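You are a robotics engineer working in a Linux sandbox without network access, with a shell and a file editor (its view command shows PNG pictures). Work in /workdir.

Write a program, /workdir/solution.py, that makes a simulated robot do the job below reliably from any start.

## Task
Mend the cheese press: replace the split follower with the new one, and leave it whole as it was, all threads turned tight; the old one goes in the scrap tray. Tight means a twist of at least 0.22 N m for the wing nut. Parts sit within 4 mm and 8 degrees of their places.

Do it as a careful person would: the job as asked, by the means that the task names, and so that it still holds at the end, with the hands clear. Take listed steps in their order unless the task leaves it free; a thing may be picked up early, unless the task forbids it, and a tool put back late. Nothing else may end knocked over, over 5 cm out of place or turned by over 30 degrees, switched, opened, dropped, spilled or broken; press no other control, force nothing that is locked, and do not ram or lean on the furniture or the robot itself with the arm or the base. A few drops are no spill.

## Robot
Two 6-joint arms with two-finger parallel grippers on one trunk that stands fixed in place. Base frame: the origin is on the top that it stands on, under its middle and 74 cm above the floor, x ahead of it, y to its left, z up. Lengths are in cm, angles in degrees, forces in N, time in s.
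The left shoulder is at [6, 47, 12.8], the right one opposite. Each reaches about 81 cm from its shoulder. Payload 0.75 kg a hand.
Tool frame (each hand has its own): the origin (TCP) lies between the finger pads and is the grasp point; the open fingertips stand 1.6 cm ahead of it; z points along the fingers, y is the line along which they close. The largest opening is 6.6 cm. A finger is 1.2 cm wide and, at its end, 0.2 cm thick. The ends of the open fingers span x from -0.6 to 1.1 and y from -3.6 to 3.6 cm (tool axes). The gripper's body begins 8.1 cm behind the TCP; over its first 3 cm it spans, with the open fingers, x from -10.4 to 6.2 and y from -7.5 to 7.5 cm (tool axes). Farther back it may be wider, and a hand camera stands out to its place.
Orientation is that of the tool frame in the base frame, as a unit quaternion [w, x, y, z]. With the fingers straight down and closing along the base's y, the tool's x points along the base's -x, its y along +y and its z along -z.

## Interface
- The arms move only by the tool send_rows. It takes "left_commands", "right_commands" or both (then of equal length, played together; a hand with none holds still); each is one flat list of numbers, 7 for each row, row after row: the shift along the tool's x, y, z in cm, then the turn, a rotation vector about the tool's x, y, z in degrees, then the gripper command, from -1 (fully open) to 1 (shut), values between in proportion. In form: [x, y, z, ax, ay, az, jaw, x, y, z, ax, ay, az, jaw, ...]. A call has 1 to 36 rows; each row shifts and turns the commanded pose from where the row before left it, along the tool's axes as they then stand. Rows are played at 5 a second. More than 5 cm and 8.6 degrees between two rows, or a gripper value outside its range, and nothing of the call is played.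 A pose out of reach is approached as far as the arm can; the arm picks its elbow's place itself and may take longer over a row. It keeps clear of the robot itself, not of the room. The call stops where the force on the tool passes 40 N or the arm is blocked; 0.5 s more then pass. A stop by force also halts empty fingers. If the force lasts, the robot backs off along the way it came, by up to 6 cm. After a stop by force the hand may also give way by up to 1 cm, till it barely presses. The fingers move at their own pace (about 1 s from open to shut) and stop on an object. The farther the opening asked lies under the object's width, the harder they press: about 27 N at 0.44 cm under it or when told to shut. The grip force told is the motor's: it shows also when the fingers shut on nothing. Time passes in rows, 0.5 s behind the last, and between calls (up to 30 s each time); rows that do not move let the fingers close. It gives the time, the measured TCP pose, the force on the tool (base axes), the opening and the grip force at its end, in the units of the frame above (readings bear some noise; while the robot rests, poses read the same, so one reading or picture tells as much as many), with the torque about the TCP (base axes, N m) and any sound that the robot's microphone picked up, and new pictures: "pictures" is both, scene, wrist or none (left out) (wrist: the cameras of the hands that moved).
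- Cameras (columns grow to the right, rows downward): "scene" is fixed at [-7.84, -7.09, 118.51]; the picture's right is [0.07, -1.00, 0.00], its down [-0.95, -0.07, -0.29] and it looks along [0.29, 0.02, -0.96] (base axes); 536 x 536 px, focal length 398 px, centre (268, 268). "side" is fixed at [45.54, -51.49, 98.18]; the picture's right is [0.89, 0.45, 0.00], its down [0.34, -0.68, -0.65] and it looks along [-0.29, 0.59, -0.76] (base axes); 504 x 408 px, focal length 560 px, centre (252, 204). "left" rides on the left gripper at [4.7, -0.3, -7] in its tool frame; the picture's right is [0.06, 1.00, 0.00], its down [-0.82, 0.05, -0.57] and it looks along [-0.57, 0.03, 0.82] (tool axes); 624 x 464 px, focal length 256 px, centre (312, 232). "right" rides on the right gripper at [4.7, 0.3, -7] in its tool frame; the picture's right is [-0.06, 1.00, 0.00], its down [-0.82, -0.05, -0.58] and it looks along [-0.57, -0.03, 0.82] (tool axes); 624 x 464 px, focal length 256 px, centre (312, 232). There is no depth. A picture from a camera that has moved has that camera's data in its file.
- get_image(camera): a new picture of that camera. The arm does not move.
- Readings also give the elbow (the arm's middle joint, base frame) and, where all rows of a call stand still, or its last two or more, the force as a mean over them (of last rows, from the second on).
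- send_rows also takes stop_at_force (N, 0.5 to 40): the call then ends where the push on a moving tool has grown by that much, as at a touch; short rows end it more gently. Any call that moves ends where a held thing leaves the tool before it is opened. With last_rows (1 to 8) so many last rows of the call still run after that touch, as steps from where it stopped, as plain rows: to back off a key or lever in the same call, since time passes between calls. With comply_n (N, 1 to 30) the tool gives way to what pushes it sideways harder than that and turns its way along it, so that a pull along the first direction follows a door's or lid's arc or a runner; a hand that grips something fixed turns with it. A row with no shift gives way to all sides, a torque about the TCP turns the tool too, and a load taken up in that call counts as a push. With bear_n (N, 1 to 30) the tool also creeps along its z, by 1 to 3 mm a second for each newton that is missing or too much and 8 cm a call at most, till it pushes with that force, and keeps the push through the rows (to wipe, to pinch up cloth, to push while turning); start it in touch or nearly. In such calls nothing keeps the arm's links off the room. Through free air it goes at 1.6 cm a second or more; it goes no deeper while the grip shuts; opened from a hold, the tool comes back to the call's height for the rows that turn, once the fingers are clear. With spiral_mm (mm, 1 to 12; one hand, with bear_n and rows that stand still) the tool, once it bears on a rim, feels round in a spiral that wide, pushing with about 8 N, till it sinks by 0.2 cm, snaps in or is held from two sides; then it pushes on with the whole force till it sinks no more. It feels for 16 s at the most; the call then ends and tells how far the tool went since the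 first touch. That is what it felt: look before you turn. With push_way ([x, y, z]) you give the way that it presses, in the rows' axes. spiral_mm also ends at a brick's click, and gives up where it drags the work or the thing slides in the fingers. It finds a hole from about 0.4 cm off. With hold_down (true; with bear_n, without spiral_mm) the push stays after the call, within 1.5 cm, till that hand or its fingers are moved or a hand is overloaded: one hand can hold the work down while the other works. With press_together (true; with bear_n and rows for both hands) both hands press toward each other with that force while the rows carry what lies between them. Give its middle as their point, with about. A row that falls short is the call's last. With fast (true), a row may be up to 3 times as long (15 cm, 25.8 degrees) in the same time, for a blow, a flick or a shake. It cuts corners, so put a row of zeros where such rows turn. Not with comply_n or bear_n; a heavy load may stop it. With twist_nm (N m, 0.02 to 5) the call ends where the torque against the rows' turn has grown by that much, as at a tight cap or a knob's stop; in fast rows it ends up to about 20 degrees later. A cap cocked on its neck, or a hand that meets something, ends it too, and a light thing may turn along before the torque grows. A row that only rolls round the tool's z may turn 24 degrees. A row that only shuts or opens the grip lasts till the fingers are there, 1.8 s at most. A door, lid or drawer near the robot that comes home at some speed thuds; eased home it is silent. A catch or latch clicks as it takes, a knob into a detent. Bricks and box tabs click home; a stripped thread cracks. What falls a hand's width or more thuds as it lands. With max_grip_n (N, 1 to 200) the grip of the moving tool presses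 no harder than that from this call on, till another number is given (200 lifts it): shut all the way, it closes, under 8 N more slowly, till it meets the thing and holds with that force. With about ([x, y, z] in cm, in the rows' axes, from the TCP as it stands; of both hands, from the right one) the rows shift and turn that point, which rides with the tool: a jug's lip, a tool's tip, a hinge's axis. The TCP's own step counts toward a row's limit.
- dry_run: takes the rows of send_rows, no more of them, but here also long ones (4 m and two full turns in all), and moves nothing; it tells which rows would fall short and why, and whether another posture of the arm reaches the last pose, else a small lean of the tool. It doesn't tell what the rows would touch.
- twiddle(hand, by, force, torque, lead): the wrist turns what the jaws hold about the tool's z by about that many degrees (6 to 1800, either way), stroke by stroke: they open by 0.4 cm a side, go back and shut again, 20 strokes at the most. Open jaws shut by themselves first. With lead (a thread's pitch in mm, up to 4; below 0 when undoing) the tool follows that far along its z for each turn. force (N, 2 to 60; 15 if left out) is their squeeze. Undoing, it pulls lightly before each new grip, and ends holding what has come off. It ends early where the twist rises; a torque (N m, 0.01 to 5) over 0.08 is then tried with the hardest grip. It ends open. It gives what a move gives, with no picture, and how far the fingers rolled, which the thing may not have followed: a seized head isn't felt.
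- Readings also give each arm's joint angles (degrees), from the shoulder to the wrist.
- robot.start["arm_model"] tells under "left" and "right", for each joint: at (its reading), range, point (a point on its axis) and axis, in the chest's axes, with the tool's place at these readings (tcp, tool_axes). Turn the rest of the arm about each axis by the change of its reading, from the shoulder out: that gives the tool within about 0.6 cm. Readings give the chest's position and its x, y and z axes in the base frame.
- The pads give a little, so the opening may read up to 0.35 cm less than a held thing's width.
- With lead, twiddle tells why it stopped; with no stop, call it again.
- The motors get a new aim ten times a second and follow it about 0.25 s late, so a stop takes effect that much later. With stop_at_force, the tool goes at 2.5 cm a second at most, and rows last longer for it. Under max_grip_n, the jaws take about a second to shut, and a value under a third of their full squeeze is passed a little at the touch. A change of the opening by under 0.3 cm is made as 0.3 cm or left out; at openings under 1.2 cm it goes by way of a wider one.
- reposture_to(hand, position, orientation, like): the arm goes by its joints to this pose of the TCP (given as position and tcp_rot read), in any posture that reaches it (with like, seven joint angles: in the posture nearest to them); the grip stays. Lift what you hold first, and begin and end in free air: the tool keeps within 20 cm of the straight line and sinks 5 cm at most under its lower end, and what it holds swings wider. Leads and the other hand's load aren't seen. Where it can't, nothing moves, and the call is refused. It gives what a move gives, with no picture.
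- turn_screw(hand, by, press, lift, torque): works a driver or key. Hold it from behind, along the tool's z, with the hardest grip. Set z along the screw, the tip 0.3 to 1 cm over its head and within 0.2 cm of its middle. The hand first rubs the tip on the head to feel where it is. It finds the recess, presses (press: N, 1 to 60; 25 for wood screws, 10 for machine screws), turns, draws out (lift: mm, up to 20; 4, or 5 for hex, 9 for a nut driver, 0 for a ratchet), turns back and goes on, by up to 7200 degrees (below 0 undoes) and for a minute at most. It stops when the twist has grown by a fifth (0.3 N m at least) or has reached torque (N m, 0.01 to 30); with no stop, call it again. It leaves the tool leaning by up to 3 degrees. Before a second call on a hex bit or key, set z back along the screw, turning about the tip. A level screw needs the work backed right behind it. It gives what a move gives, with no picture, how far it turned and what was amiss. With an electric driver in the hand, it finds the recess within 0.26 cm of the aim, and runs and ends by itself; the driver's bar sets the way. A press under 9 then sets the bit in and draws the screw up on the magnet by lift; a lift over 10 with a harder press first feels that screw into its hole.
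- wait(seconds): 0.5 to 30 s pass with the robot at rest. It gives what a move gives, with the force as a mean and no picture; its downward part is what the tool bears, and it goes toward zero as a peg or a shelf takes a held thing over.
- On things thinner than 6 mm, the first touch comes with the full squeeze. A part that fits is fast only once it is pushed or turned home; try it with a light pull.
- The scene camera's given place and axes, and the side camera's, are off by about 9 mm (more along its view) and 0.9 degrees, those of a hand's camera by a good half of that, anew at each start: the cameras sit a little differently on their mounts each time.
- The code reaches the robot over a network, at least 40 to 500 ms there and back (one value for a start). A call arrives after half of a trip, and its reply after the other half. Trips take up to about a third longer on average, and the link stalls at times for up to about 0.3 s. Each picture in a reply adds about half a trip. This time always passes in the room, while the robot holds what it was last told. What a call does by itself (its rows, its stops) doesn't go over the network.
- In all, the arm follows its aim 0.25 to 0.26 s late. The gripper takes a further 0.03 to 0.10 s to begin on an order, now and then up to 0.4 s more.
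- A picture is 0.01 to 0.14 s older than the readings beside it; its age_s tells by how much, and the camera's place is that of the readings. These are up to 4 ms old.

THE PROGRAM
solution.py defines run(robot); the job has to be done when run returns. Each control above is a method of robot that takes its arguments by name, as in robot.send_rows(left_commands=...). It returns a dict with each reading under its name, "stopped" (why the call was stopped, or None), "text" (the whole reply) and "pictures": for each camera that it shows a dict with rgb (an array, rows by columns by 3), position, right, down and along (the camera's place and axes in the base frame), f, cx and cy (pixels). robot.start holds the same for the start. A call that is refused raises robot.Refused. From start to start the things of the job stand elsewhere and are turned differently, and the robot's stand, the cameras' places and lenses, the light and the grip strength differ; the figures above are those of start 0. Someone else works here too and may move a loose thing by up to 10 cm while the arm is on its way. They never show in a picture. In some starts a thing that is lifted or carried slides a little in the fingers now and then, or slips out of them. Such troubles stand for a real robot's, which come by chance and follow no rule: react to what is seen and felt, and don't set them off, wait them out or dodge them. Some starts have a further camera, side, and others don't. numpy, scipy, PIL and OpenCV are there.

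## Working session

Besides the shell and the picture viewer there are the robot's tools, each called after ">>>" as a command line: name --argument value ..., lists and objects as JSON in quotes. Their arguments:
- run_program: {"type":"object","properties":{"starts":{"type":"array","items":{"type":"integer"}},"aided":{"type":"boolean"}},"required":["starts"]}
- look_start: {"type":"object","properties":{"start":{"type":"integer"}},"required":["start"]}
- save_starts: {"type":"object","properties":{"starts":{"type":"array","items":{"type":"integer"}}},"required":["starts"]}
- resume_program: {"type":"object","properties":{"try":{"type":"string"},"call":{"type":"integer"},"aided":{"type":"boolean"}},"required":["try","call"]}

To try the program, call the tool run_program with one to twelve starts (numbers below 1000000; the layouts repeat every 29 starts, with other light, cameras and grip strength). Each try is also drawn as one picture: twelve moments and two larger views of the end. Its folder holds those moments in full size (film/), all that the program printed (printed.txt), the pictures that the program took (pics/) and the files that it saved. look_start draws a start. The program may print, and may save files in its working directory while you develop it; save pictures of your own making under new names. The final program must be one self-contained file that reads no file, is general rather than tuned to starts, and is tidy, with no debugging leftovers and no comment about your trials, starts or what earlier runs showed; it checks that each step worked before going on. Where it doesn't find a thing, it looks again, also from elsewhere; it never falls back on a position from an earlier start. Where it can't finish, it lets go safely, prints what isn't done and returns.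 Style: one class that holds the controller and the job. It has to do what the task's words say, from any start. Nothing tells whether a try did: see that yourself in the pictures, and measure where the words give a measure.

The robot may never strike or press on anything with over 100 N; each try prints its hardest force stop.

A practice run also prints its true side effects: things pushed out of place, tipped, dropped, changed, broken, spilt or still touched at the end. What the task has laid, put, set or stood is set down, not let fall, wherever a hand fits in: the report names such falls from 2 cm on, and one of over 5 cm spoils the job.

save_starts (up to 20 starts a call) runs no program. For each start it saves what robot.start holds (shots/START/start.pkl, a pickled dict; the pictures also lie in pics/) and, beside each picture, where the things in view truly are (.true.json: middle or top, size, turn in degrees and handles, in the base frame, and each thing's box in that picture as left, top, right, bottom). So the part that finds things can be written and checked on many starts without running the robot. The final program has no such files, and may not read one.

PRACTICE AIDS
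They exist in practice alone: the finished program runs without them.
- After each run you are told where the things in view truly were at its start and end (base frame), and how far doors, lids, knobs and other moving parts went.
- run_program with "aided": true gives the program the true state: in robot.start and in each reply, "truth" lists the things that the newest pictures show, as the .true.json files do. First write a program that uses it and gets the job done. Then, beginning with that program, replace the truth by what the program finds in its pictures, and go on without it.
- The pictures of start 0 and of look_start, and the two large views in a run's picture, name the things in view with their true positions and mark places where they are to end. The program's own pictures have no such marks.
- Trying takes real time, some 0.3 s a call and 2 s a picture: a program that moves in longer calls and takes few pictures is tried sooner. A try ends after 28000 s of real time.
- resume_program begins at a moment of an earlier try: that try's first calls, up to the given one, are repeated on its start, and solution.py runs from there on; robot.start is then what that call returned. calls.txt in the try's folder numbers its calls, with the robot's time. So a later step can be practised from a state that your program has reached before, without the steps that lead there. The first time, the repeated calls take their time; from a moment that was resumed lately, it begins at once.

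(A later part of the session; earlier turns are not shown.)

```bash
cd /workdir; cat src/a_head.py
```

```text
"""Mend the cheese press: swap its split follower for the new one.

The wing nuts, the bar and the pusher block are set down on the table, the
split follower goes into the scrap tray, and the press is built up again round
the new one.

Arms, cameras and parts form one model with a common Kalman filter. Each picture
corrects it: the model's outlines are fitted to the edges seen. That yields the
parts' places, how they sit in the fingers, and the errors of the arms' joints
and the cameras' mounts. Lengths are in cm; poses are 4 x 4 matrices.
"""
import itertools
import operator
from collections import defaultdict, namedtuple
from contextlib import suppress
from functools import lru_cache, partial
from types import SimpleNamespace

import cv2
import numpy as np
from scipy import ndimage
from scipy.spatial import ConvexHull
from scipy.spatial.distance import cdist
from scipy.spatial.transform import Rotation

DEG = np.pi / 180
inv = np.linalg.inv
norm = np.linalg.norm
first = operator.itemgetter(0)

# The robot.
HANDS = ("left", "right")
JOINTS = [0, 1, 3, 4, 5, 6]  # which of the seven readings are real joints
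STICTION = np.array([0.15, 0.6, 0.36, 0.14, 0.16, 0.17]) * DEG  # how far each joint trails its aim
JOINT_ERROR = np.array([0.8, 0.6, 0.8, 2.5, 2.5, 2.5]) * DEG
ROLL_LIMIT = 172.0
FULL_OPENING = 6.6
FINGERTIP = np.array([0.42, 0.0, 1.62])  # middle of the fingertips in the tool frame
LINK_LENGTH, LINK_RADIUS = 30.3, 3.0  # upper arm and forearm
HAND_LENGTH = 20.0  # wrist to TCP
WRIST_NEAR, WRIST_REACH = 16.0, 58.6  # shoulder to wrist, with the elbow folded and nearly straight
HAND_OUTLINE = np.array([(x, side * y, z) for side in (1, -1) for x, y, z in (
    (6.2, 1, -7), (3, 4, -6), (3, 7.5, -6), (-3, 7.5, -6), (-3, 4, -6), (-7, 2.2, -8), (-10.6, 2.2, -8))])
HAND_CORE = np.array([(0, y, -9) for y in (-4.5, -1.5, 1.5, 4.5)] + [(3.2, 0, -10), (-4, 0, -11), (-7.6, 0, -11)])
FINGER_OUTLINE = np.array([(0.4, side * y, z) for side in (1, -1) for y, z in ((3.3, 0.4), (4, 0.4), (6, -3))])
FINGERS_DOWN = np.diag([-1.0, 1.0, -1.0, 1.0])
REST = np.array([24.0, 0.0, 19.0])  # an idle hand's place, from its shoulder
MAST_FOOT, MAST_LEAN, MAST_RADIUS = (0, 0, 8.3), (0, -20 * DEG, 0), 2.2  # the trunk's camera mast
SHOULDER_RADIUS = 10.7  # a hand can't come nearer to the column under a shoulder
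CONTACT_FORCE = 14.0  # N; more than the joints' friction feigns

# The way of working.
ATTEMPTS = 9  # at each step of the job
BOARD_HEIGHTS, BOARD_DEPTH = (12, 27), 10  # allowed for the leaning leaflet, at its foot and this far behind that
FRINGE = 4  # how far what is mapped as clutter may reach over free table
ELBOW_ROOM = 8  # a part is best put down where a hand fits in this far all round
CIRCLE = range(0, 360, 15)  # the headings considered
LEANS = (0, 7, 14, 21, 31, -14, -31)  # of the hand, to reach farther or to keep off something
SWING, BANK = 31, 38  # how far the hand leans to right a toppled block, and the bar
OVERVIEW, CLOSE_UP = 28, 13  # the fingertips' height when looking over the table, and at a part
AREAS = list(itertools.product((-10, 14, 38), range(-44, 45, 22)))  # of the table, searched one by one

# The press. Its x runs along the bar; a part's origin is the middle of its foot.
NUTS = ("first nut", "second nut")
FOLLOWERS = ("split follower", "new follower")
SEATS = {
    "pan": (0, 0, 3.0), "mould": (0, 0, 3.4), "split follower": (0, 0, 9.0),
    "new follower": (0, 0, 9.0), "block": (0, 0, 10.2), "bar": (0, 0, 15.2),
    "first nut": (10, 0, 17.0), "second nut": (-10, 0, 17.0),
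}
TOLERANCE = 0.4  # how far a part may sit from its place
STUD_TOP = 18.5
TRAY_FLOOR = 0.4
THREAD_PITCH, THREAD_TURNS = 0.125, 6.0
TIGHT_TORQUE, JAM_TORQUE = 0.36, 0.9  # N m

# Colours (RGB) in a picture exposed for the table top.
COLOURS = {
    "table": (200, 140, 85), "pale": (285, 240, 170), "wood": (255, 180, 104),
    "white": (280, 258, 228), "steel": (215, 198, 170), "dark": (100, 80, 60),
    "hole": (95, 62, 38), "brass": (160, 112, 40), "red": (205, 62, 52),
    "black": (38, 34, 30), "grey": (172, 133, 96), "beech": (265, 190, 112),
}
SHADES = -np.array([(0, 0, 0), (0.24, 0.31, 0.38), (0.69, 0.75, 0.82)])  # log light on a top, a flank and a bore
CHANNELS = np.array([[0.4, 0.4, 0.4], [4, -4, 0], [0, 3, -3]], np.float32).T  # brightness and two hues
SEEN, FOUND, SURE = 0.3, 0.42, 0.6  # shares of an outline that a picture has to show

# A thing in a picture: the share of its outline that was found, its place, and the whole model for that.
Match = namedtuple("Match", "share point model")
Hold = namedtuple("Hold", "hand heading lean tilts cost")


class Setback(Exception):
    """A step went wrong in a way that another go may put right."""


class Unfinished(Exception):
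    """The job can't be completed."""


# --------------------------------------------------------------------- poses

def rigid(shift=(0, 0, 0), turn=(0, 0, 0)):
    pose = np.eye(4)
    pose[:3, :3] = cv2.Rodrigues(np.array(turn, float))[0]
    pose[:3, 3] = shift
    return pose


def upright(point, yaw=0.0):
    return rigid(point, (0, 0, yaw * DEG))


def tipped(angle, height):
    return rigid((0, 0, height), (angle * DEG, 0, 0))


def carry(pose, points):
    return np.asarray(points, float) @ pose[:3, :3].T + pose[:3, 3]


def unit(vectors):
    return vectors / (norm(vectors, axis=-1, keepdims=True) + 1e-12)


def wrap(angle, period=360.0):
    return (angle + period / 2) % period - period / 2


def bearing(vector):
    return np.arctan2(vector[1], vector[0]) / DEG


def yaw_of(pose):
    return bearing(pose[:2, 0])


def tilt_of(pose):
    return np.arccos(np.clip(pose[2, 2], -1, 1)) / DEG


def turn_of(pose):
    return Rotation.from_matrix(pose[:3, :3]).as_rotvec()


def adjoint(pose):
    """Maps a small shift and turn in the pose's own axes to a twist in the base frame."""
    axes = pose[:3, :3]
    return np.block([[axes, np.cross(pose[:3, 3], axes.T).T], [np.zeros((3, 3)), axes]])


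def spread(shift, turn):
    """Standard deviations of a pose, from cm and degrees (one number or three each)."""
    return np.r_[np.broadcast_to(shift, 3), np.broadcast_to(turn, 3) * DEG]


def lattice(*axes):
    return np.stack(np.meshgrid(*axes, indexing="ij"), -1).reshape(-1, len(axes)).astype(float)


def steps(extent, step):
    """Evenly spaced values from -extent to extent."""
    return np.arange(-int(extent / step), int(extent / step) + 1) * step


def shortfall(value, wanted):
    return np.maximum(wanted - value, 0)


def raised(pose, height):
    return rigid((0, 0, height)) @ pose


def stance(point, heading, lean=0.0, bank=0.0):
    """The tool's pose with the fingertips at a point, its camera looking along `heading`."""
    return upright(point, heading) @ rigid(turn=(bank * DEG, -lean * DEG, 0)) @ FINGERS_DOWN @ rigid(-FINGERTIP)


def to_polar(shoulder, pose):
    """A tool's pose as radius, azimuth, height, roll and two angles of tilt."""
    offset = pose[:2, 3] - shoulder[:2]
    local = inv(upright(pose[:3, 3], bearing(offset))) @ pose @ FINGERS_DOWN
    tilt = unit(np.cross((0, 0, 1), local[:3, 2])) * tilt_of(local)
    return np.r_[norm(offset), bearing(offset), pose[2, 3], yaw_of(rigid(turn=-tilt * DEG) @ local), tilt[:2]]


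def from_polar(shoulder, polar):
    radius, azimuth, height, roll, *tilt = polar
    return (upright((*shoulder[:2], 0), azimuth) @ rigid((radius, 0, height), np.r_[tilt, 0] * DEG)
            @ upright((0, 0, 0), roll) @ FINGERS_DOWN)


MAP_CORNER, MAP_SHAPE = np.array([-40, -67, 0]), (105, 135, 50)  # the workspace, in cells of 1 cm
MAP_POINTS = MAP_CORNER + lattice(range(MAP_SHAPE[0]), range(MAP_SHAPE[1]), [0])


def look_up(chart, points):
    """A flat or solid map's values at these points."""
    cells = np.moveaxis(points - MAP_CORNER, -1, 0)[:chart.ndim]
    return ndimage.map_coordinates(chart, cells, order=1, mode="nearest")


# -------------------------------------------------------------------- solids

def prism(colour, corners, traced=True):
    """A convex solid. Only the outlines of traced solids are sought in pictures."""
    corners = np.array(corners, float)
    planes = np.unique(ConvexHull(corners).equations.round(6), axis=0)
    on = abs(corners @ planes[:, :3].T + planes[:, 3]) < 1e-4
    lines = [(corners[i], corners[j]) for i, j in itertools.combinations(range(len(corners)), 2)
             if (on[i] & on[j]).sum() > 1]
    return SimpleNamespace(colour=colour, traced=traced, planes=planes, lines=lines)


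def box(colour, x, y, z, traced=True):
    return prism(colour, lattice(x, y, z), traced)


def drum(colour, radius, z, bore=0.0, at=(0, 0), traced=True):
    """An upright cylinder or tube."""
    return SimpleNamespace(colour=colour, traced=traced, planes=None, radius=radius, bore=bore,
                           z=np.array(z, float), at=np.array(at, float))


def finger_solids(opening):
    end = [(0.94, 0, 1.62), (-0.1, 0, 1.62), (0.94, 0.05, 1.62), (-0.1, 0.05, 1.62)]
    waist = [(1.48, 0.18, -1), (-0.9, 0.18, -1), (1.48, 1.1, -1), (-0.9, 1.1, -1)]
    root = [(2.6, 0.3, -5), (-2.3, 0.3, -5), (3.1, 4.5, -5), (-2.3, 4.5, -5)]
    return [prism("black", [(x, side * (opening / 2 + y), z) for x, y, z in corners], traced)
            for side in (1, -1) for corners, traced in ((end + waist, True), (waist + root, False))]


WING = [(0.62, 0.5), (0.62, 1.25), (1.5, 2.35), (1.85, 2.5), (2.2, 2.15), (2.1, 1.5), (1.3, 0.65)]
NUT = [drum("brass", 0.9, (0, 1.2), 0.43)] + [
    prism("brass", [(side * x, y, z) for x, z in WING for y in (-0.2, 0.2)]) for side in (1, -1)]
SOLIDS = {
    "mast": [drum("black", MAST_RADIUS, (0, 60), traced=False), drum("black", 7, (53, 63), at=(6, 0), traced=False)],
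    "stand": [drum("black", 4.8, (0, 8), traced=False)]
    + [drum("black", radius, (0, height), at=(6, y), traced=False)
       for radius, height in ((10.5, 1), (7.5, 8), (5, 17)) for y in (47, -47)]
    + [box("black", (-14.5, 6), (y - 5.5, y + 5.5), (0, 7), traced=False) for y in (47, -47)],
    "tray": [box("red", (-7.7, 7.7), (-7.7, 7.7), (0, TRAY_FLOOR), traced=False)]
    + [box("red", *sides, (0, 2.5)) for wall in ((-7.95, -7.7), (7.7, 7.95))
       for sides in itertools.permutations((wall, (-7.4, 7.4)))],
    "base": [box("pale", (-12.5, 12.5), (-8, 8), (0, 2.9))]
    + [drum("hole", 0.35, (3, 3.9), at=at) for at in lattice((-5.07, 5.07), (-5.07, 5.07))]
    + [drum("steel", 0.4, (3, STUD_TOP - 0.08), at=(x, 0)) for x in (-10, 10)],
    "pan": [drum("steel", 6.6, (0, 1.6), 6.2), drum("dark", 6.2, (0, 0.4), traced=False)],
    "mould": [drum("white", 5.6, (0, 8), 5.2), drum("dark", 5.2, (0, 5.5), traced=False),
              drum("pale", 4.9, (0, 5.6), traced=False)],
    "split follower": [drum("grey", 5, (0, 1.2)), drum("grey", 1, (1.2, 3.1), traced=False)],
    "new follower": [drum("pale", 5, (0, 1.2)), drum("pale", 1, (1.2, 3.1), traced=False)],
    "block": [drum("wood", 2.42, (0.15, 4.97)), drum("hole", 1.2, (0.13, 0.16))],
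    "bar": [box("beech", (-12.2, 12.2), (-1.59, 1.59), (0, 1.8))]
    + [drum("hole", 0.6, (1.79, 1.81), at=(x, 0)) for x in (-10, 10)],
    "first nut": NUT,
    "second nut": NUT,
}

# How the parts are handled. tips: the fingertips' height over the foot; width: what they grip;
# opening: how wide they come; entry: the height at which the foot enters the press.
# After a fall, a part may lean across and along its length by its tilts, or lie in a toppled pose.
PARTS = {
    **dict.fromkeys(NUTS, SimpleNamespace(
        length=4.4, breadth=1.8, height=2.5, round=False, tips=0.3, width=1.8, opening=4.4,
        entry=STUD_TOP, tilts=None, toppled=[])),
    **dict.fromkeys(FOLLOWERS, SimpleNamespace(
        length=10, breadth=10, height=3.1, round=True, tips=1.6, width=2.0, opening=5.0,
        entry=11.4, tilts=(10, 10), toppled=[])),
    "bar": SimpleNamespace(
        length=24.4, breadth=3.2, height=1.8, round=False, tips=0.35, width=3.2, opening=5.6,
        entry=STUD_TOP, tilts=(0.02, 6), toppled=[tipped(90, 1.6)]),
    "block": SimpleNamespace(
        length=4.8, breadth=4.8, height=5.0, round=True, tips=3.0, width=4.8, opening=FULL_OPENING,
        entry=12.1, tilts=None, toppled=[tipped(90, 2.42)]),
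}
LENGTHS = {"base": 25, "tray": 16, **{name: part.length for name, part in PARTS.items()}}
SYMMETRIES = {"tray": 90, **dict.fromkeys(("base", "bar", *NUTS), 180)}  # the rest are round
TONES = np.log(np.array(list(COLOURS.values())) + 15.0)


def strike(solid, origin, ways, up):
    """Where rays first meet a solid: the distance, and the face as an index into SHADES."""
    if solid.planes is not None:
        facing = ways @ solid.planes[:, :3].T + 1e-12
        cuts = -(solid.planes[:, :3] @ origin + solid.planes[:, 3]) / facing
        entries = np.where(facing < 0, cuts, -np.inf)
        near, far = entries.max(1), np.where(facing > 0, cuts, np.inf).min(1)
        face = (solid.planes[entries.argmax(1), :3] @ up < 0.6).astype(int)
    else:
        offset = origin[:2] - solid.at
        flat = (ways[:, :2] ** 2).sum(1) + 1e-12
        middle = -ways[:, :2] @ offset / flat
        outer, inner = (np.sqrt(np.maximum(middle ** 2 - (offset @ offset - r * r) / flat, 0))
                        for r in (solid.radius, solid.bore))
        ends = (solid.z[:, None] - origin[2]) / (ways[:, 2] + 1e-12)
        near, far = np.maximum(ends.min(0), middle - outer), np.minimum(ends.max(0), middle + outer)
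        in_bore, flank = abs(near - middle) < inner, unit(offset + near[:, None] * ways[:, :2]) @ up[:2]
        face = np.where(in_bore, 2, np.where(near == ends.min(0), abs(up[2]), flank) < 0.6)
        near = np.where(in_bore, middle + inner, near)
    return np.where((near < far) & (near > 0), near, np.inf), face


def outline(solid, eye, spacing):
    """Points and tangents on a solid's edges and flanks, `spacing` radians apart as seen from `eye`."""
    points, tangents = [], []
    if solid.planes is not None:
        lines = solid.lines
    else:
        lines = []
        offset = eye[:2] - solid.at
        if norm(offset) > solid.radius:
            for side in (1, -1):
                angle = bearing(offset) * DEG + side * np.arccos(solid.radius / norm(offset))
                foot = solid.at + solid.radius * np.array([np.cos(angle), np.sin(angle)])
                lines.append([np.r_[foot, z] for z in solid.z])
        for radius, z in zip((solid.radius, solid.radius, solid.bore), solid.z[[0, 1, 1]]):
            if radius:
                count = np.clip(2 * np.pi * radius / spacing / norm(np.r_[offset, eye[2] - z]), 8, 90)
                angle = np.linspace(0, 2 * np.pi, int(count), endpoint=False)
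                cos, sin = np.cos(angle), np.sin(angle)
                points.append(np.c_[solid.at + radius * np.c_[cos, sin], np.full_like(cos, z)])
                tangents.append(np.c_[-sin, cos, np.zeros_like(cos)])
    for a, b in lines:
        count = int(np.clip(norm(unit(b - eye) - unit(a - eye)) / spacing, 1, 40))
        points.append(a + (np.arange(count)[:, None] + 0.5) / count * (b - a))
        tangents.append(np.tile(unit(b - a), (count, 1)))
    return np.vstack(points), np.vstack(tangents)


# ------------------------------------------------------------------ pictures

def camera_pose(picture):
    axes = np.array([picture["right"], picture["down"], picture["along"]]).T
    return rigid(picture["position"], Rotation.from_matrix(axes).as_rotvec())


def make_view(camera, picture):
    image = cv2.GaussianBlur(np.asarray(picture["rgb"], np.float32), (0, 0), 0.8) + 15
    return SimpleNamespace(eye=camera + " eye", image=image, tones=np.log(image), focal=picture["f"],
                           centre=np.array([picture["cx"], picture["cy"]]) - 0.5,
                           size=np.array(image.shape[1::-1]))


def sample(image, pixels):
    """The image's colours at an (n, m, 2) array of pixels."""
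    return cv2.remap(image, pixels.astype(np.float32), None, cv2.INTER_LINEAR,
                     borderMode=cv2.BORDER_REPLICATE)


def morph(mask, change, size):
    return cv2.morphologyEx(mask, change, np.ones((size, size), np.uint8))


def inside(view, pixels, margin=4):
    return ((pixels > margin) & (pixels < view.size - 1 - margin)).all(-1)


def subset(edges, keep):
    return SimpleNamespace(**{key: value[keep] for key, value in vars(edges).items()})


def nearest_edges(view, edges, reach):
    """Seeks across each outline point, within its `reach` in pixels, the step in colour that
    the model expects. Returns the distances in pixels and weights, 0 where there is none."""
    along = steps(reach.max() + 2.5, 0.5)
    line = np.sqrt(sample(view.image, edges.pixel[:, None] + along[:, None] * edges.normal[:, None]))
    change = 2 * (line[:, 4:] - line[:, :-4]) / line.mean(1, keepdims=True)
    rise = np.maximum(*((change * unit(edges.step + side * edges.light)[:, None]).sum(2) for side in (1, -1)))
    along, before, peak, after = along[3:-3], rise[:, :-2], rise[:, 1:-1], rise[:, 2:]
    expected, hue = 0.5 * norm(edges.step, axis=1)[:, None], 0.6 * (edges.step @ CHANNELS[:, 1:])[:, None]
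    misfit = norm(2 * np.log(line[:, 6:] / line[:, :-6]) @ CHANNELS[:, 1:] - hue, axis=2)
    found = (peak >= before) & (peak >= after) & (peak > 0.03 + 0.12 * expected) & (abs(along) < reach[:, None])
    doubt = (along / reach[:, None]) ** 2 + (misfit / (0.1 + 0.6 * norm(hue, axis=2))) ** 2
    best = np.arange(len(reach)), (found * np.minimum(peak, 1.5 * expected) * np.exp(-doubt)).argmax(1)
    curve = np.maximum(2 * peak[best] - before[best] - after[best], 1e-6)
    distance = along[best[1]] + 0.25 * (after[best] - before[best]) / curve
    return np.where(found[best], distance, 0), found[best] * np.minimum(peak[best] / 0.3, 1)


def likeness(view, edges, pixels, gap):
    """How well the picture shows the outline at each of many places (n, points, 2), up to 1."""
    ahead = sample(view.tones, pixels + gap * edges.normal)
    behind = sample(view.tones, pixels - gap * edges.normal)
    seen, expected = (ahead - behind) @ CHANNELS, edges.step @ CHANNELS
    agreement = 2 * (seen * expected).sum(2) / ((seen ** 2).sum(2) + (expected ** 2).sum(1))
    return (np.maximum(agreement, 0) ** 2 * inside(view, pixels)).mean(1)
```

```bash
cd /workdir; cat src/b_model.py src/c_see.py
```

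```text
class PressMender:
    """The controller and the job."""

    def __init__(self, robot):
        self.robot = robot
        start = robot.start
        chest = np.eye(4)
        chest[:3, :3], chest[:3, 3] = np.array(start["chest axes"]).T, start["chest position"]
        self.arms = {hand: self.describe_arm(start["arm_model"][hand], chest) for hand in HANDS}
        names = [hand + tail for hand in HANDS for tail in (" arm", "", " eye")] + ["scene eye", *SOLIDS]
        self.nodes = {name: SimpleNamespace(parent=None, local=np.eye(4), solids=[],
                                            slot=slice(6 * i, 6 * i + 6))
                      for i, name in enumerate(names)}
        self.covariance = 1e-10 * np.eye(6 * len(names))
        self.table = np.zeros(MAP_SHAPE[:2], bool)
        self.clutter = np.zeros(MAP_SHAPE[:2])  # how high unknown things may stand
        self.spots = {}  # places on the table kept free for parts
        self.lost = set()  # things that have to be found again
        self.fallen = set()  # parts that fell and haven't been picked up since
        self.hand = HANDS[0]  # the one that moved last
        self.targets = []  # where to put the held part, in the order to be tried
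        self.misses = []  # grasps that have failed on the part to be taken
        self.turns = dict.fromkeys(NUTS, 0.0)  # how far each nut is backed off
        self.read(start)
        self.place("stand", None, np.eye(4), spread(0.01, 0.01))
        self.place("mast", "stand", rigid(MAST_FOOT, MAST_LEAN), spread(0.01, 0.01))
        self.place("scene eye", None, camera_pose(start["pictures"]["scene"]), spread((1, 1, 2), 0.8))
        for hand in HANDS:
            mount = inv(self.pose(hand + " arm")) @ camera_pose(start["pictures"][hand])
            self.loosen(hand + " arm", JOINT_ERROR)
            self.place(hand, hand + " arm", np.eye(4), spread(0.08, 0.2))
            self.place(hand + " eye", hand, mount, spread(0.6, 0.35))

    # ------------------------------------------------------------ kinematics

    @staticmethod
    def describe_arm(model, chest):
        tool = rigid(model["tcp"], Rotation.from_matrix(np.array(model["tool_axes"]).T).as_rotvec())
        points = carry(chest, np.array(model["point"])[JOINTS])
        rest = np.array(model["at"])[JOINTS] * DEG
        return SimpleNamespace(
            points=points, axes=unit(np.array(model["axis"])[JOINTS] @ chest[:3, :3].T), rest=rest,
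            tool=chest @ tool, shoulder=points[1], angles=rest, errors=np.zeros(6), lag=np.zeros(6),
            jaw=-1.0, opening=FULL_OPENING, force=np.zeros(3))

    def forward(self, hand, angles):
        """The tool's pose at these joint angles, and each joint's twist in the base frame."""
        arm = self.arms[hand]
        pose, axes, points = np.eye(4), [], []
        for axis, point, angle in zip(arm.axes, arm.points, angles - arm.rest):
            axes.append(pose[:3, :3] @ axis)
            points.append(carry(pose, point))
            joint = rigid(turn=axis * angle)
            joint[:3, 3] = point - joint[:3, :3] @ point
            pose = pose @ joint
        return pose @ arm.tool, np.c_[np.cross(points, axes), axes].T

    def inverse(self, hand, goal, angles):
        """The joint angles near `angles` that give the tool this pose."""
        for _ in range(12):
            pose, twists = self.forward(hand, angles)
            gap = inv(pose) @ goal
            change = np.linalg.lstsq(twists, adjoint(pose) @ np.r_[gap[:3, 3], turn_of(gap)], rcond=1e-5)[0]
            angles = angles + np.clip(change, -0.2, 0.2)
            if abs(change).max() < 1e-4:
                break
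        return angles

    def read(self, reply):
        for hand, arm in self.arms.items():
            w, x, y, z = reply[hand + "_tcp_rot"]
            pose = rigid(reply[hand + "_position"], Rotation.from_quat([x, y, z, w]).as_rotvec())
            angles = np.array(reply[hand + "_joint angles"])[JOINTS] * DEG
            angles = (angles + self.inverse(hand, pose, angles)) / 2
            # What the joint errors don't explain holds only near the posture where it was seen.
            kept = np.exp(-norm((angles - arm.angles) / np.array([25, 25, 25, 25, 25, 90]) / DEG))
            tool = self.nodes[hand]
            tool.local = rigid(kept * tool.local[:3, 3], kept * turn_of(tool.local))
            self.covariance[tool.slot] *= kept
            self.covariance[:, tool.slot] *= kept
            self.loosen(hand, np.sqrt(1 - kept ** 2) * spread(0.08, 0.2))
            self.loosen(hand + " arm", np.sqrt(1 - kept ** 2) * JOINT_ERROR / 25)
            arm.lag = arm.lag + arm.angles - angles
            arm.angles, arm.opening = angles, reply[hand + "_gripper_width"]
            arm.force = np.array(reply[hand + "_wrist_force"])
        return reply

    # ------------------------------------------------------------- the model

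    def pose(self, name):
        """Where a hand, camera or part truly is, as far as known."""
        if name is None:
            return np.eye(4)
        if name.endswith(" arm"):
            arm = self.arms[name.split()[0]]
            return self.forward(name.split()[0], arm.angles + arm.errors)[0]
        return self.pose(self.nodes[name].parent) @ self.nodes[name].local

    def position(self, name):
        return self.pose(name)[:3, 3]

    def sensitivity(self, name):
        """A node's twist in the base frame for a change in each of the filter's states."""
        if name is None:
            return np.zeros((6, len(self.covariance)))
        node = self.nodes[name]
        twists = self.sensitivity(node.parent)
        if name.endswith(" arm"):
            arm = self.arms[name.split()[0]]
            twists[:, node.slot] = self.forward(name.split()[0], arm.angles + arm.errors)[1]
        else:
            twists[:, node.slot] = adjoint(self.pose(name))
        return twists

    def family(self, name):
        """A node and all that rides on it."""
        return [name] + [member for child, node in self.nodes.items() if node.parent == name
                         for member in self.family(child)]

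    def loosen(self, name, deviations):
        """Adds to a node's uncertainty; for things, along their length, across it and upward."""
        slot, pose = self.nodes[name].slot, self.pose(name) if name in SOLIDS else np.eye(4)
        axes = np.kron(np.eye(2), (upright((0, 0, 0), -yaw_of(pose)) @ pose)[:3, :3])
        self.covariance[slot, slot] += axes.T @ np.diag(deviations ** 2) @ axes

    def place(self, name, parent, local, deviations):
        """Sets a node anew, forgetting what was known of it."""
        node = self.nodes[name]
        node.parent, node.local, node.solids = parent, local, SOLIDS.get(name, [])
        self.covariance[node.slot] = self.covariance[:, node.slot] = 0
        self.loosen(name, deviations)

    def hand_on(self, name, parent, deviations):
        """Lets a part ride on another parent from where it now is."""
        node, pose = self.nodes[name], self.pose(name)
        change = np.eye(len(self.covariance))
        change[node.slot] = inv(adjoint(pose)) @ (self.sensitivity(name) - self.sensitivity(parent))
        self.covariance = change @ self.covariance @ change.T
        node.parent, node.local = parent, inv(self.pose(parent)) @ pose
        self.loosen(name, deviations)

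    def correct(self, change):
        for name, node in self.nodes.items():
            if name.endswith(" arm"):
                arm = self.arms[name.split()[0]]
                arm.errors = arm.errors + change[node.slot]
            else:
                node.local = node.local @ rigid(change[node.slot][:3], change[node.slot][3:])

    def assume(self, name, local, deviations):
        """Tells the filter how a part must sit on its parent, and how strictly in each direction."""
        node = self.nodes[name]
        gap = inv(node.local) @ local
        gain = self.covariance[:, node.slot] @ inv(self.covariance[node.slot, node.slot] + np.diag(deviations ** 2))
        self.correct(gain @ np.r_[gap[:3, 3], turn_of(gap)])
        self.covariance = self.covariance - gain @ self.covariance[node.slot]

    def snapshot(self):
        return ([vars(item).copy() for item in (*self.nodes.values(), *self.arms.values())],
                self.covariance.copy())

    def restore(self, snapshot):
        for item, fields in zip((*self.nodes.values(), *self.arms.values()), snapshot[0]):
            vars(item).update(fields)
        self.covariance = snapshot[1].copy()


    # ---------------------------------------------------------------- seeing

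    def picture(self, camera):
        for hand in HANDS:
            self.nodes[hand].solids = finger_solids(self.arms[hand].opening) if hand == camera else []
        return make_view(camera, self.robot.get_image(camera=camera)["pictures"][camera])

    def project(self, view, points):
        seen = carry(inv(self.pose(view.eye)), points)
        return seen[..., :2] / np.maximum(seen[..., 2:], 1e-3) * view.focal + view.centre

    def rays(self, view, pixels):
        return unit(np.c_[(pixels - view.centre) / view.focal, np.ones(len(pixels))]
                    @ self.pose(view.eye)[:3, :3].T)

    def render(self, view, pixels, names):
        """The distance and tone that the model shows at these pixels; the table lies behind all."""
        eye, ways = self.position(view.eye), self.rays(view, pixels)
        depth, tone = np.full(len(ways), np.inf), np.tile(TONES[0], (len(ways), 1))
        for name in names:
            back = inv(self.pose(name))
            for solid in self.nodes[name].solids:
                distance, face = strike(solid, carry(back, eye), ways @ back[:3, :3].T, back[:3, 2])
                nearer = distance < depth
                depth[nearer] = distance[nearer]
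                shade = SHADES[face[nearer]] * (solid.colour not in ("black", "brass", "red"))
                tone[nearer] = TONES[list(COLOURS).index(solid.colour)] + shade
        return depth, tone

    def edges(self, view, names, hiding=None, spacing=4):
        """The points of these things' outlines that a view should show."""
        eye = self.position(view.eye)
        points, tangents, owners = [np.zeros((0, 3))], [np.zeros((0, 3))], []
        for name in names:
            pose = self.pose(name)
            for solid in self.nodes[name].solids:
                if solid.traced:
                    point, tangent = outline(solid, carry(inv(pose), eye), spacing / view.focal)
                    points.append(carry(pose, point))
                    tangents.append(tangent @ pose[:3, :3].T)
                    owners += [name] * len(point)
        point, tangent = np.vstack(points), np.vstack(tangents)
        pixel = self.project(view, point)
        normal = unit(self.project(view, point + 0.01 * tangent) - pixel) @ [[0, 1], [-1, 0]]
        edges = SimpleNamespace(point=point, across=np.cross(tangent, point - eye), pixel=pixel, normal=normal,
                                owner=np.array(owners, str))
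        edges = subset(edges, inside(view, pixel))
        probes = np.vstack([edges.pixel + side * edges.normal for side in (0, 1.5, -1.5)])
        depth, tone = self.render(view, probes, hiding or list(self.nodes))
        count = len(edges.pixel)
        edges.step = tone[count:2 * count] - tone[2 * count:]
        shiny = np.isin(edges.owner, (*NUTS, "tray"))[:, None]  # these may look dark or bright
        edges.step -= 0.9 * shiny * edges.step.mean(1, keepdims=True)
        edges.light = np.where(shiny, 0.1, 0.3)  # what light and shade may add to a step
        shown = depth[:count] > norm(edges.point - eye, axis=1) - 0.01
        return subset(edges, shown & (norm(edges.step, axis=1) > 0.15))

    def slopes(self, view, edges):
        """How far each outline point moves across itself, in pixels, for a change in each state."""
        eye = self.pose(view.eye)
        seen = carry(inv(eye), edges.point)
        across = edges.normal * view.focal / seen[:, 2:]
        gradient = np.c_[across, -(across * seen[:, :2]).sum(1) / seen[:, 2]] @ eye[:3, :3].T
        per_twist = np.c_[gradient, np.cross(edges.point, gradient)]
        slopes = -per_twist @ self.sensitivity(view.eye)
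        for name in set(edges.owner):
            own = edges.owner == name
            slopes[own] += per_twist[own] @ self.sensitivity(name)
        return slopes

    def fit(self, view, names=None):
        """Corrects the model by a picture. Returns the share of each thing's outline that was found."""
        names, shares = names or list(self.nodes), defaultdict(float)
        prior, total = inv(self.covariance), np.zeros(len(self.covariance))
        small = [name for name in self.lost if LENGTHS[name] < 6]  # a search has put these within a few pixels
        for limit in (14, 8, 5, 3, 3):
            edges = self.edges(view, names)
            if not len(edges.point):
                return shares
            slopes, limits = self.slopes(view, edges), np.where(np.isin(edges.owner, small), min(limit, 4), limit)
            reach = np.clip(3 * np.sqrt(((slopes @ self.covariance) * slopes).sum(1)), 3, limits)
            distance, strength = nearest_edges(view, edges, reach)
            miss = distance
            for scale in np.geomspace(1, 0.22, 6):
                weighted = slopes.T * (strength / 4 / (1 + (miss / (scale * reach)) ** 2) ** 2)
                information = weighted @ slopes + prior
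                change = np.linalg.solve(information, weighted @ distance - prior @ total)
                miss = distance - slopes @ change
            self.correct(change)
            total += change
        covariance = inv(information)
        self.covariance = (covariance + covariance.T) / 2
        found = (strength > 0) & (abs(miss) < 1.5)
        for name in map(str, set(edges.owner)):
            own = np.isin(edges.owner, self.family(name))
            shares[name] = self.share(view, name, subset(edges, own), found[own])
        return shares

    def share(self, view, name, edges, found):
        """How much of a thing's outline was found: of the edges across its length or of those
        along it, whichever is less. Things count for little if their colours are wrong; the fingers
        may be seen against anything."""
        if name in self.fallen:  # an edge that other things account for says little
            others = [other for other in self.nodes if other != name]
            offsets = self.edges(view, others, others).pixel[:, None] - edges.pixel
            shared = (abs((offsets * edges.normal).sum(2)) < 1.5) & (norm(offsets, axis=2) < 5)
            found = found * np.where(shared.any(0), 0.4, 1)
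        contrast = np.minimum(norm(edges.step, axis=1, keepdims=True), 0.8)
        weights = contrast * unit(edges.across @ self.pose(name)[:3, :2]) ** 2
        overall = (found @ weights).sum() / (weights.sum() + 2)
        return min(*(found @ weights + 1.5 * overall) / (weights.sum(0) + 1.5),
                   1 if name in HANDS else 2.2 * likeness(view, edges, edges.pixel[None], 2.5)[0])

    def lock_on(self, view, names, moves):
        """Tries many rigid moves of an outline, and lets the filter account for the best one."""
        edges = self.edges(view, names, spacing=10)
        if len(edges.point) < 10:
            return
        pixels = self.project(view, np.array([carry(move, edges.point) for move in moves]))
        distance = ((pixels[likeness(view, edges, pixels, 3).argmax()] - edges.pixel) * edges.normal).sum(1)
        slopes = self.slopes(view, edges)
        self.correct(np.linalg.solve(slopes.T @ slopes + 100 * inv(self.covariance), slopes.T @ distance))

    def supported(self, name):
        """Whether a part can lie where the model has it: borne up round its middle, and not inside anything."""
        pose, heights, rim = self.pose(name), self.heights(name, FRINGE), self.footprint(name)
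        points = carry(pose, np.vstack([rim, rim + (0, 0, PARTS[name].height)]))
        floor, props = (look_up(change(heights, 3), points) for change in (ndimage.grey_erosion, ndimage.grey_dilation))
        levers = (points - points.mean(0))[points[:, 2] < props + 0.7] @ unit(lattice(*[steps(1, 1)] * 2, [0])).T
        return (points[:, 2] > floor - 0.7).all() and (levers > -1).any(0).all()

    def match(self, view, name):
        """Fits the model, and tells how well a thing shows: not at all, if its place is unsure or can't be."""
        share, slot = self.fit(view)[name], self.nodes[name].slot
        likely = self.covariance[slot, slot].trace() < 25 and (name not in self.fallen or self.supported(name))
        return Match(share * likely, self.position(name), self.snapshot())

    def search(self, view, name, poses, shifts, deviations, hiding=None):
        """Tries a thing in each of these poses with each of these shifts, and fits the model from
        the likeliest ones. Returns the best match."""
        node, before, scores, matches = self.nodes[name], self.snapshot(), [], []
        back, step = inv(self.pose(node.parent)), norm(np.diff(shifts, axis=0), axis=1).min()
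        gap = max(0.7 * step * view.focal / norm(poses[0][:3, 3] - self.position(view.eye)), 2.5)
        for pose in poses:
            self.place(name, node.parent, back @ pose, deviations)
            edges = self.edges(view, self.family(name), hiding, spacing=6)
            edges = subset(edges, slice(None, None, len(edges.point) // 90 + 1))
            pixels = self.project(view, edges.point + shifts[:, None])
            scores.append(likeness(view, edges, pixels, gap) if len(edges.point) > 5 else np.zeros(len(shifts)))
        scores = np.array(scores) * (1 - 0.15 * norm(shifts, axis=1) / norm(shifts, axis=1).max())
        for _ in range(6):
            i, j = np.unravel_index(scores.argmax(), scores.shape)
            scores[:, norm(shifts - shifts[j], axis=1) < 4 * step] = 0
            self.place(name, node.parent, back @ rigid(shifts[j]) @ poses[i], deviations)
            matches.append(self.match(view, name))
            self.restore(before)
        return max(matches, key=first)

    def refit(self, view, name):
        """Fits the model with more play for one thing."""
        self.loosen(name, spread((0.3, 0.3, 0.01), (0.05, 0.05, 50 / LENGTHS[name])))
        return self.match(view, name)

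    def search_nearby(self, view, name):
        """Searches for a thing that may have shifted a little where it stands, or slid in the fingers."""
        pose, parent = self.pose(name), self.nodes[name].parent
        pivot, turns = rigid(pose[:3, 3]), steps(10, 1) * (40 / LENGTHS[name]) if name in SYMMETRIES else [0]
        if parent in HANDS:
            shifts, deviations = lattice([0], [0], steps(1.5, 0.15)), spread((0.15, 0.15, 0.4), (1, 1, 6))
            if name == "bar":
                pivot = self.pose(parent) @ rigid(FINGERTIP - (0, 0, 0.6), (90 * DEG, 0, 0))
        else:
            shifts, deviations = lattice(steps(2, 0.2), steps(2, 0.2), [0]), spread((1, 1, 0.03), (0.1, 0.1, 8))
        poses = [pivot @ upright((0, 0, 0), turn) @ inv(pivot) @ pose for turn in turns]
        return self.search(view, name, poses, shifts, deviations)

    def find(self, view, name, point, extent):
        """Seeks a thing up to `extent` from a point. One that fell may lie on others or across their rims,
        lean, or have toppled."""
        before, fallen, yaw = self.snapshot(), name in self.fallen, yaw_of(self.pose(name))
        heights, span, level = self.heights(name, FRINGE), steps(extent, min(LENGTHS[name] / 12.5, 0.8)), (0.02, 0.02)
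        floors, rims = ndimage.grey_opening(heights, 3), ndimage.grey_closing(heights, int(LENGTHS[name]) + 2)
        guesses = [(np.eye(4), level, floors)]
        if fallen:
            guesses += [(pose, level, floors) for pose in PARTS[name].toppled]
        if fallen and PARTS[name].tilts:
            guesses += [(np.eye(4), PARTS[name].tilts, floors),
                        (np.eye(4), level, np.where(rims > floors + 1, rims, STUD_TOP))]
        twins = [self.position(nut) for nut in NUTS if nut != name]
        matches, self.nodes[name].parent = [Match(0, point, before)], None
        for number, (pose, tilts, support) in enumerate(guesses):
            places = (*point[:2], 0) + lattice(span, span, [0])
            places[:, 2] = look_up(support, places.round())
            places = places[inside(view, self.project(view, places)) & (places[:, 2] < (STUD_TOP if fallen else 1))
                            & ((norm(places[:, None] - twins, axis=2) > 3).all(1) | (name not in NUTS))]
            if len(places) < 10:
                continue
            middle, period = np.median(places, 0), SYMMETRIES.get(name, 0) if pose[2, 2] > 0.9 else 180
            poses = [upright(middle, yaw + turn) @ pose for turn in steps(period / 2, 7.5 if LENGTHS[name] > 6 else 15)]
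            match = self.search(view, name, poses, places - middle, spread((10, 10, max(tilts) / 8), (*tilts, 10)),
                                self.family(name))
            doubt = 0.15 if name == "bar" and number else 0  # any long edge may pass for a toppled bar
            matches.append(match._replace(share=match.share - doubt))
        self.restore(before)
        return max(matches, key=first)

    def reorient(self, hand, name):
        """Looks for the bore in the near end of a fallen block. Returns whether its model had to be turned."""
        if name != "block" or name not in self.fallen:
            return False
        view, pose, half = self.picture(hand), self.pose(name), PARTS[name].height / 2
        eye = carry(inv(pose), self.position(view.eye)) - (0, 0, half)
        rings = [scale * self.footprint(name) + (0, 0, 2 * half * (eye[2] > 0)) for scale in (0.2, 0.8)]
        middle, rim = np.median(sample(view.tones, self.project(view, carry(pose, rings)))[..., 0], 1)
        if abs(eye[2]) - half < norm(eye) / 4 or (rim - middle > 0.17) == (eye[2] < 0):
            return False
        self.place(name, None, pose @ tipped(179.5, 2 * half), spread((0.5, 0.5, 0.02), (0.02, 0.02, 3)))
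        return True

    def recognise(self, view, names):
        """Brings the model up to date by a picture. Returns those of the things that it doesn't show."""
        for name in ("base", "tray", *PARTS):
            if self.nodes[name].parent is None:
                self.loosen(name, spread((0.1, 0.1, 0.001), (0.001, 0.001, 0.4)))
            elif self.nodes[name].parent in HANDS:
                self.loosen(name, spread((0.03, 0.03, 0.15), (0.5, 0.5, 20 / LENGTHS[name])))
        if self.held(self.hand):  # a load may nudge what lies loose in the press
            for name in ("mould", "new follower"):
                self.loosen(name, spread((0.06, 0.06, 0.001), 0.001))
        before = self.snapshot()
        shares, model = self.fit(view), self.snapshot()
        weakest = min(names, key=lambda name: shares[name])
        held = self.nodes[weakest].parent in HANDS
        for enough, remedy in ((SURE, self.refit), (SURE if held else FOUND, self.search_nearby)):
            if shares[weakest] < enough:
                self.restore(before)
                share, _, other = remedy(view, weakest)
                if share > max(shares[weakest] + 0.1, FOUND):
                    shares[weakest], model = share, other
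        missing = [name for name in names if shares[name] < SEEN]
        self.restore(before if missing else model)
        return missing

    def sight(self, hand, *names):
        """Takes a picture, and makes sure that it shows these things where they should be."""
        missing = self.recognise(self.picture(hand), names)
        self.lost = self.lost.difference(names).union(missing)
        if missing:
            raise Setback(f"the {missing[0]} isn't seen where it should be")
```

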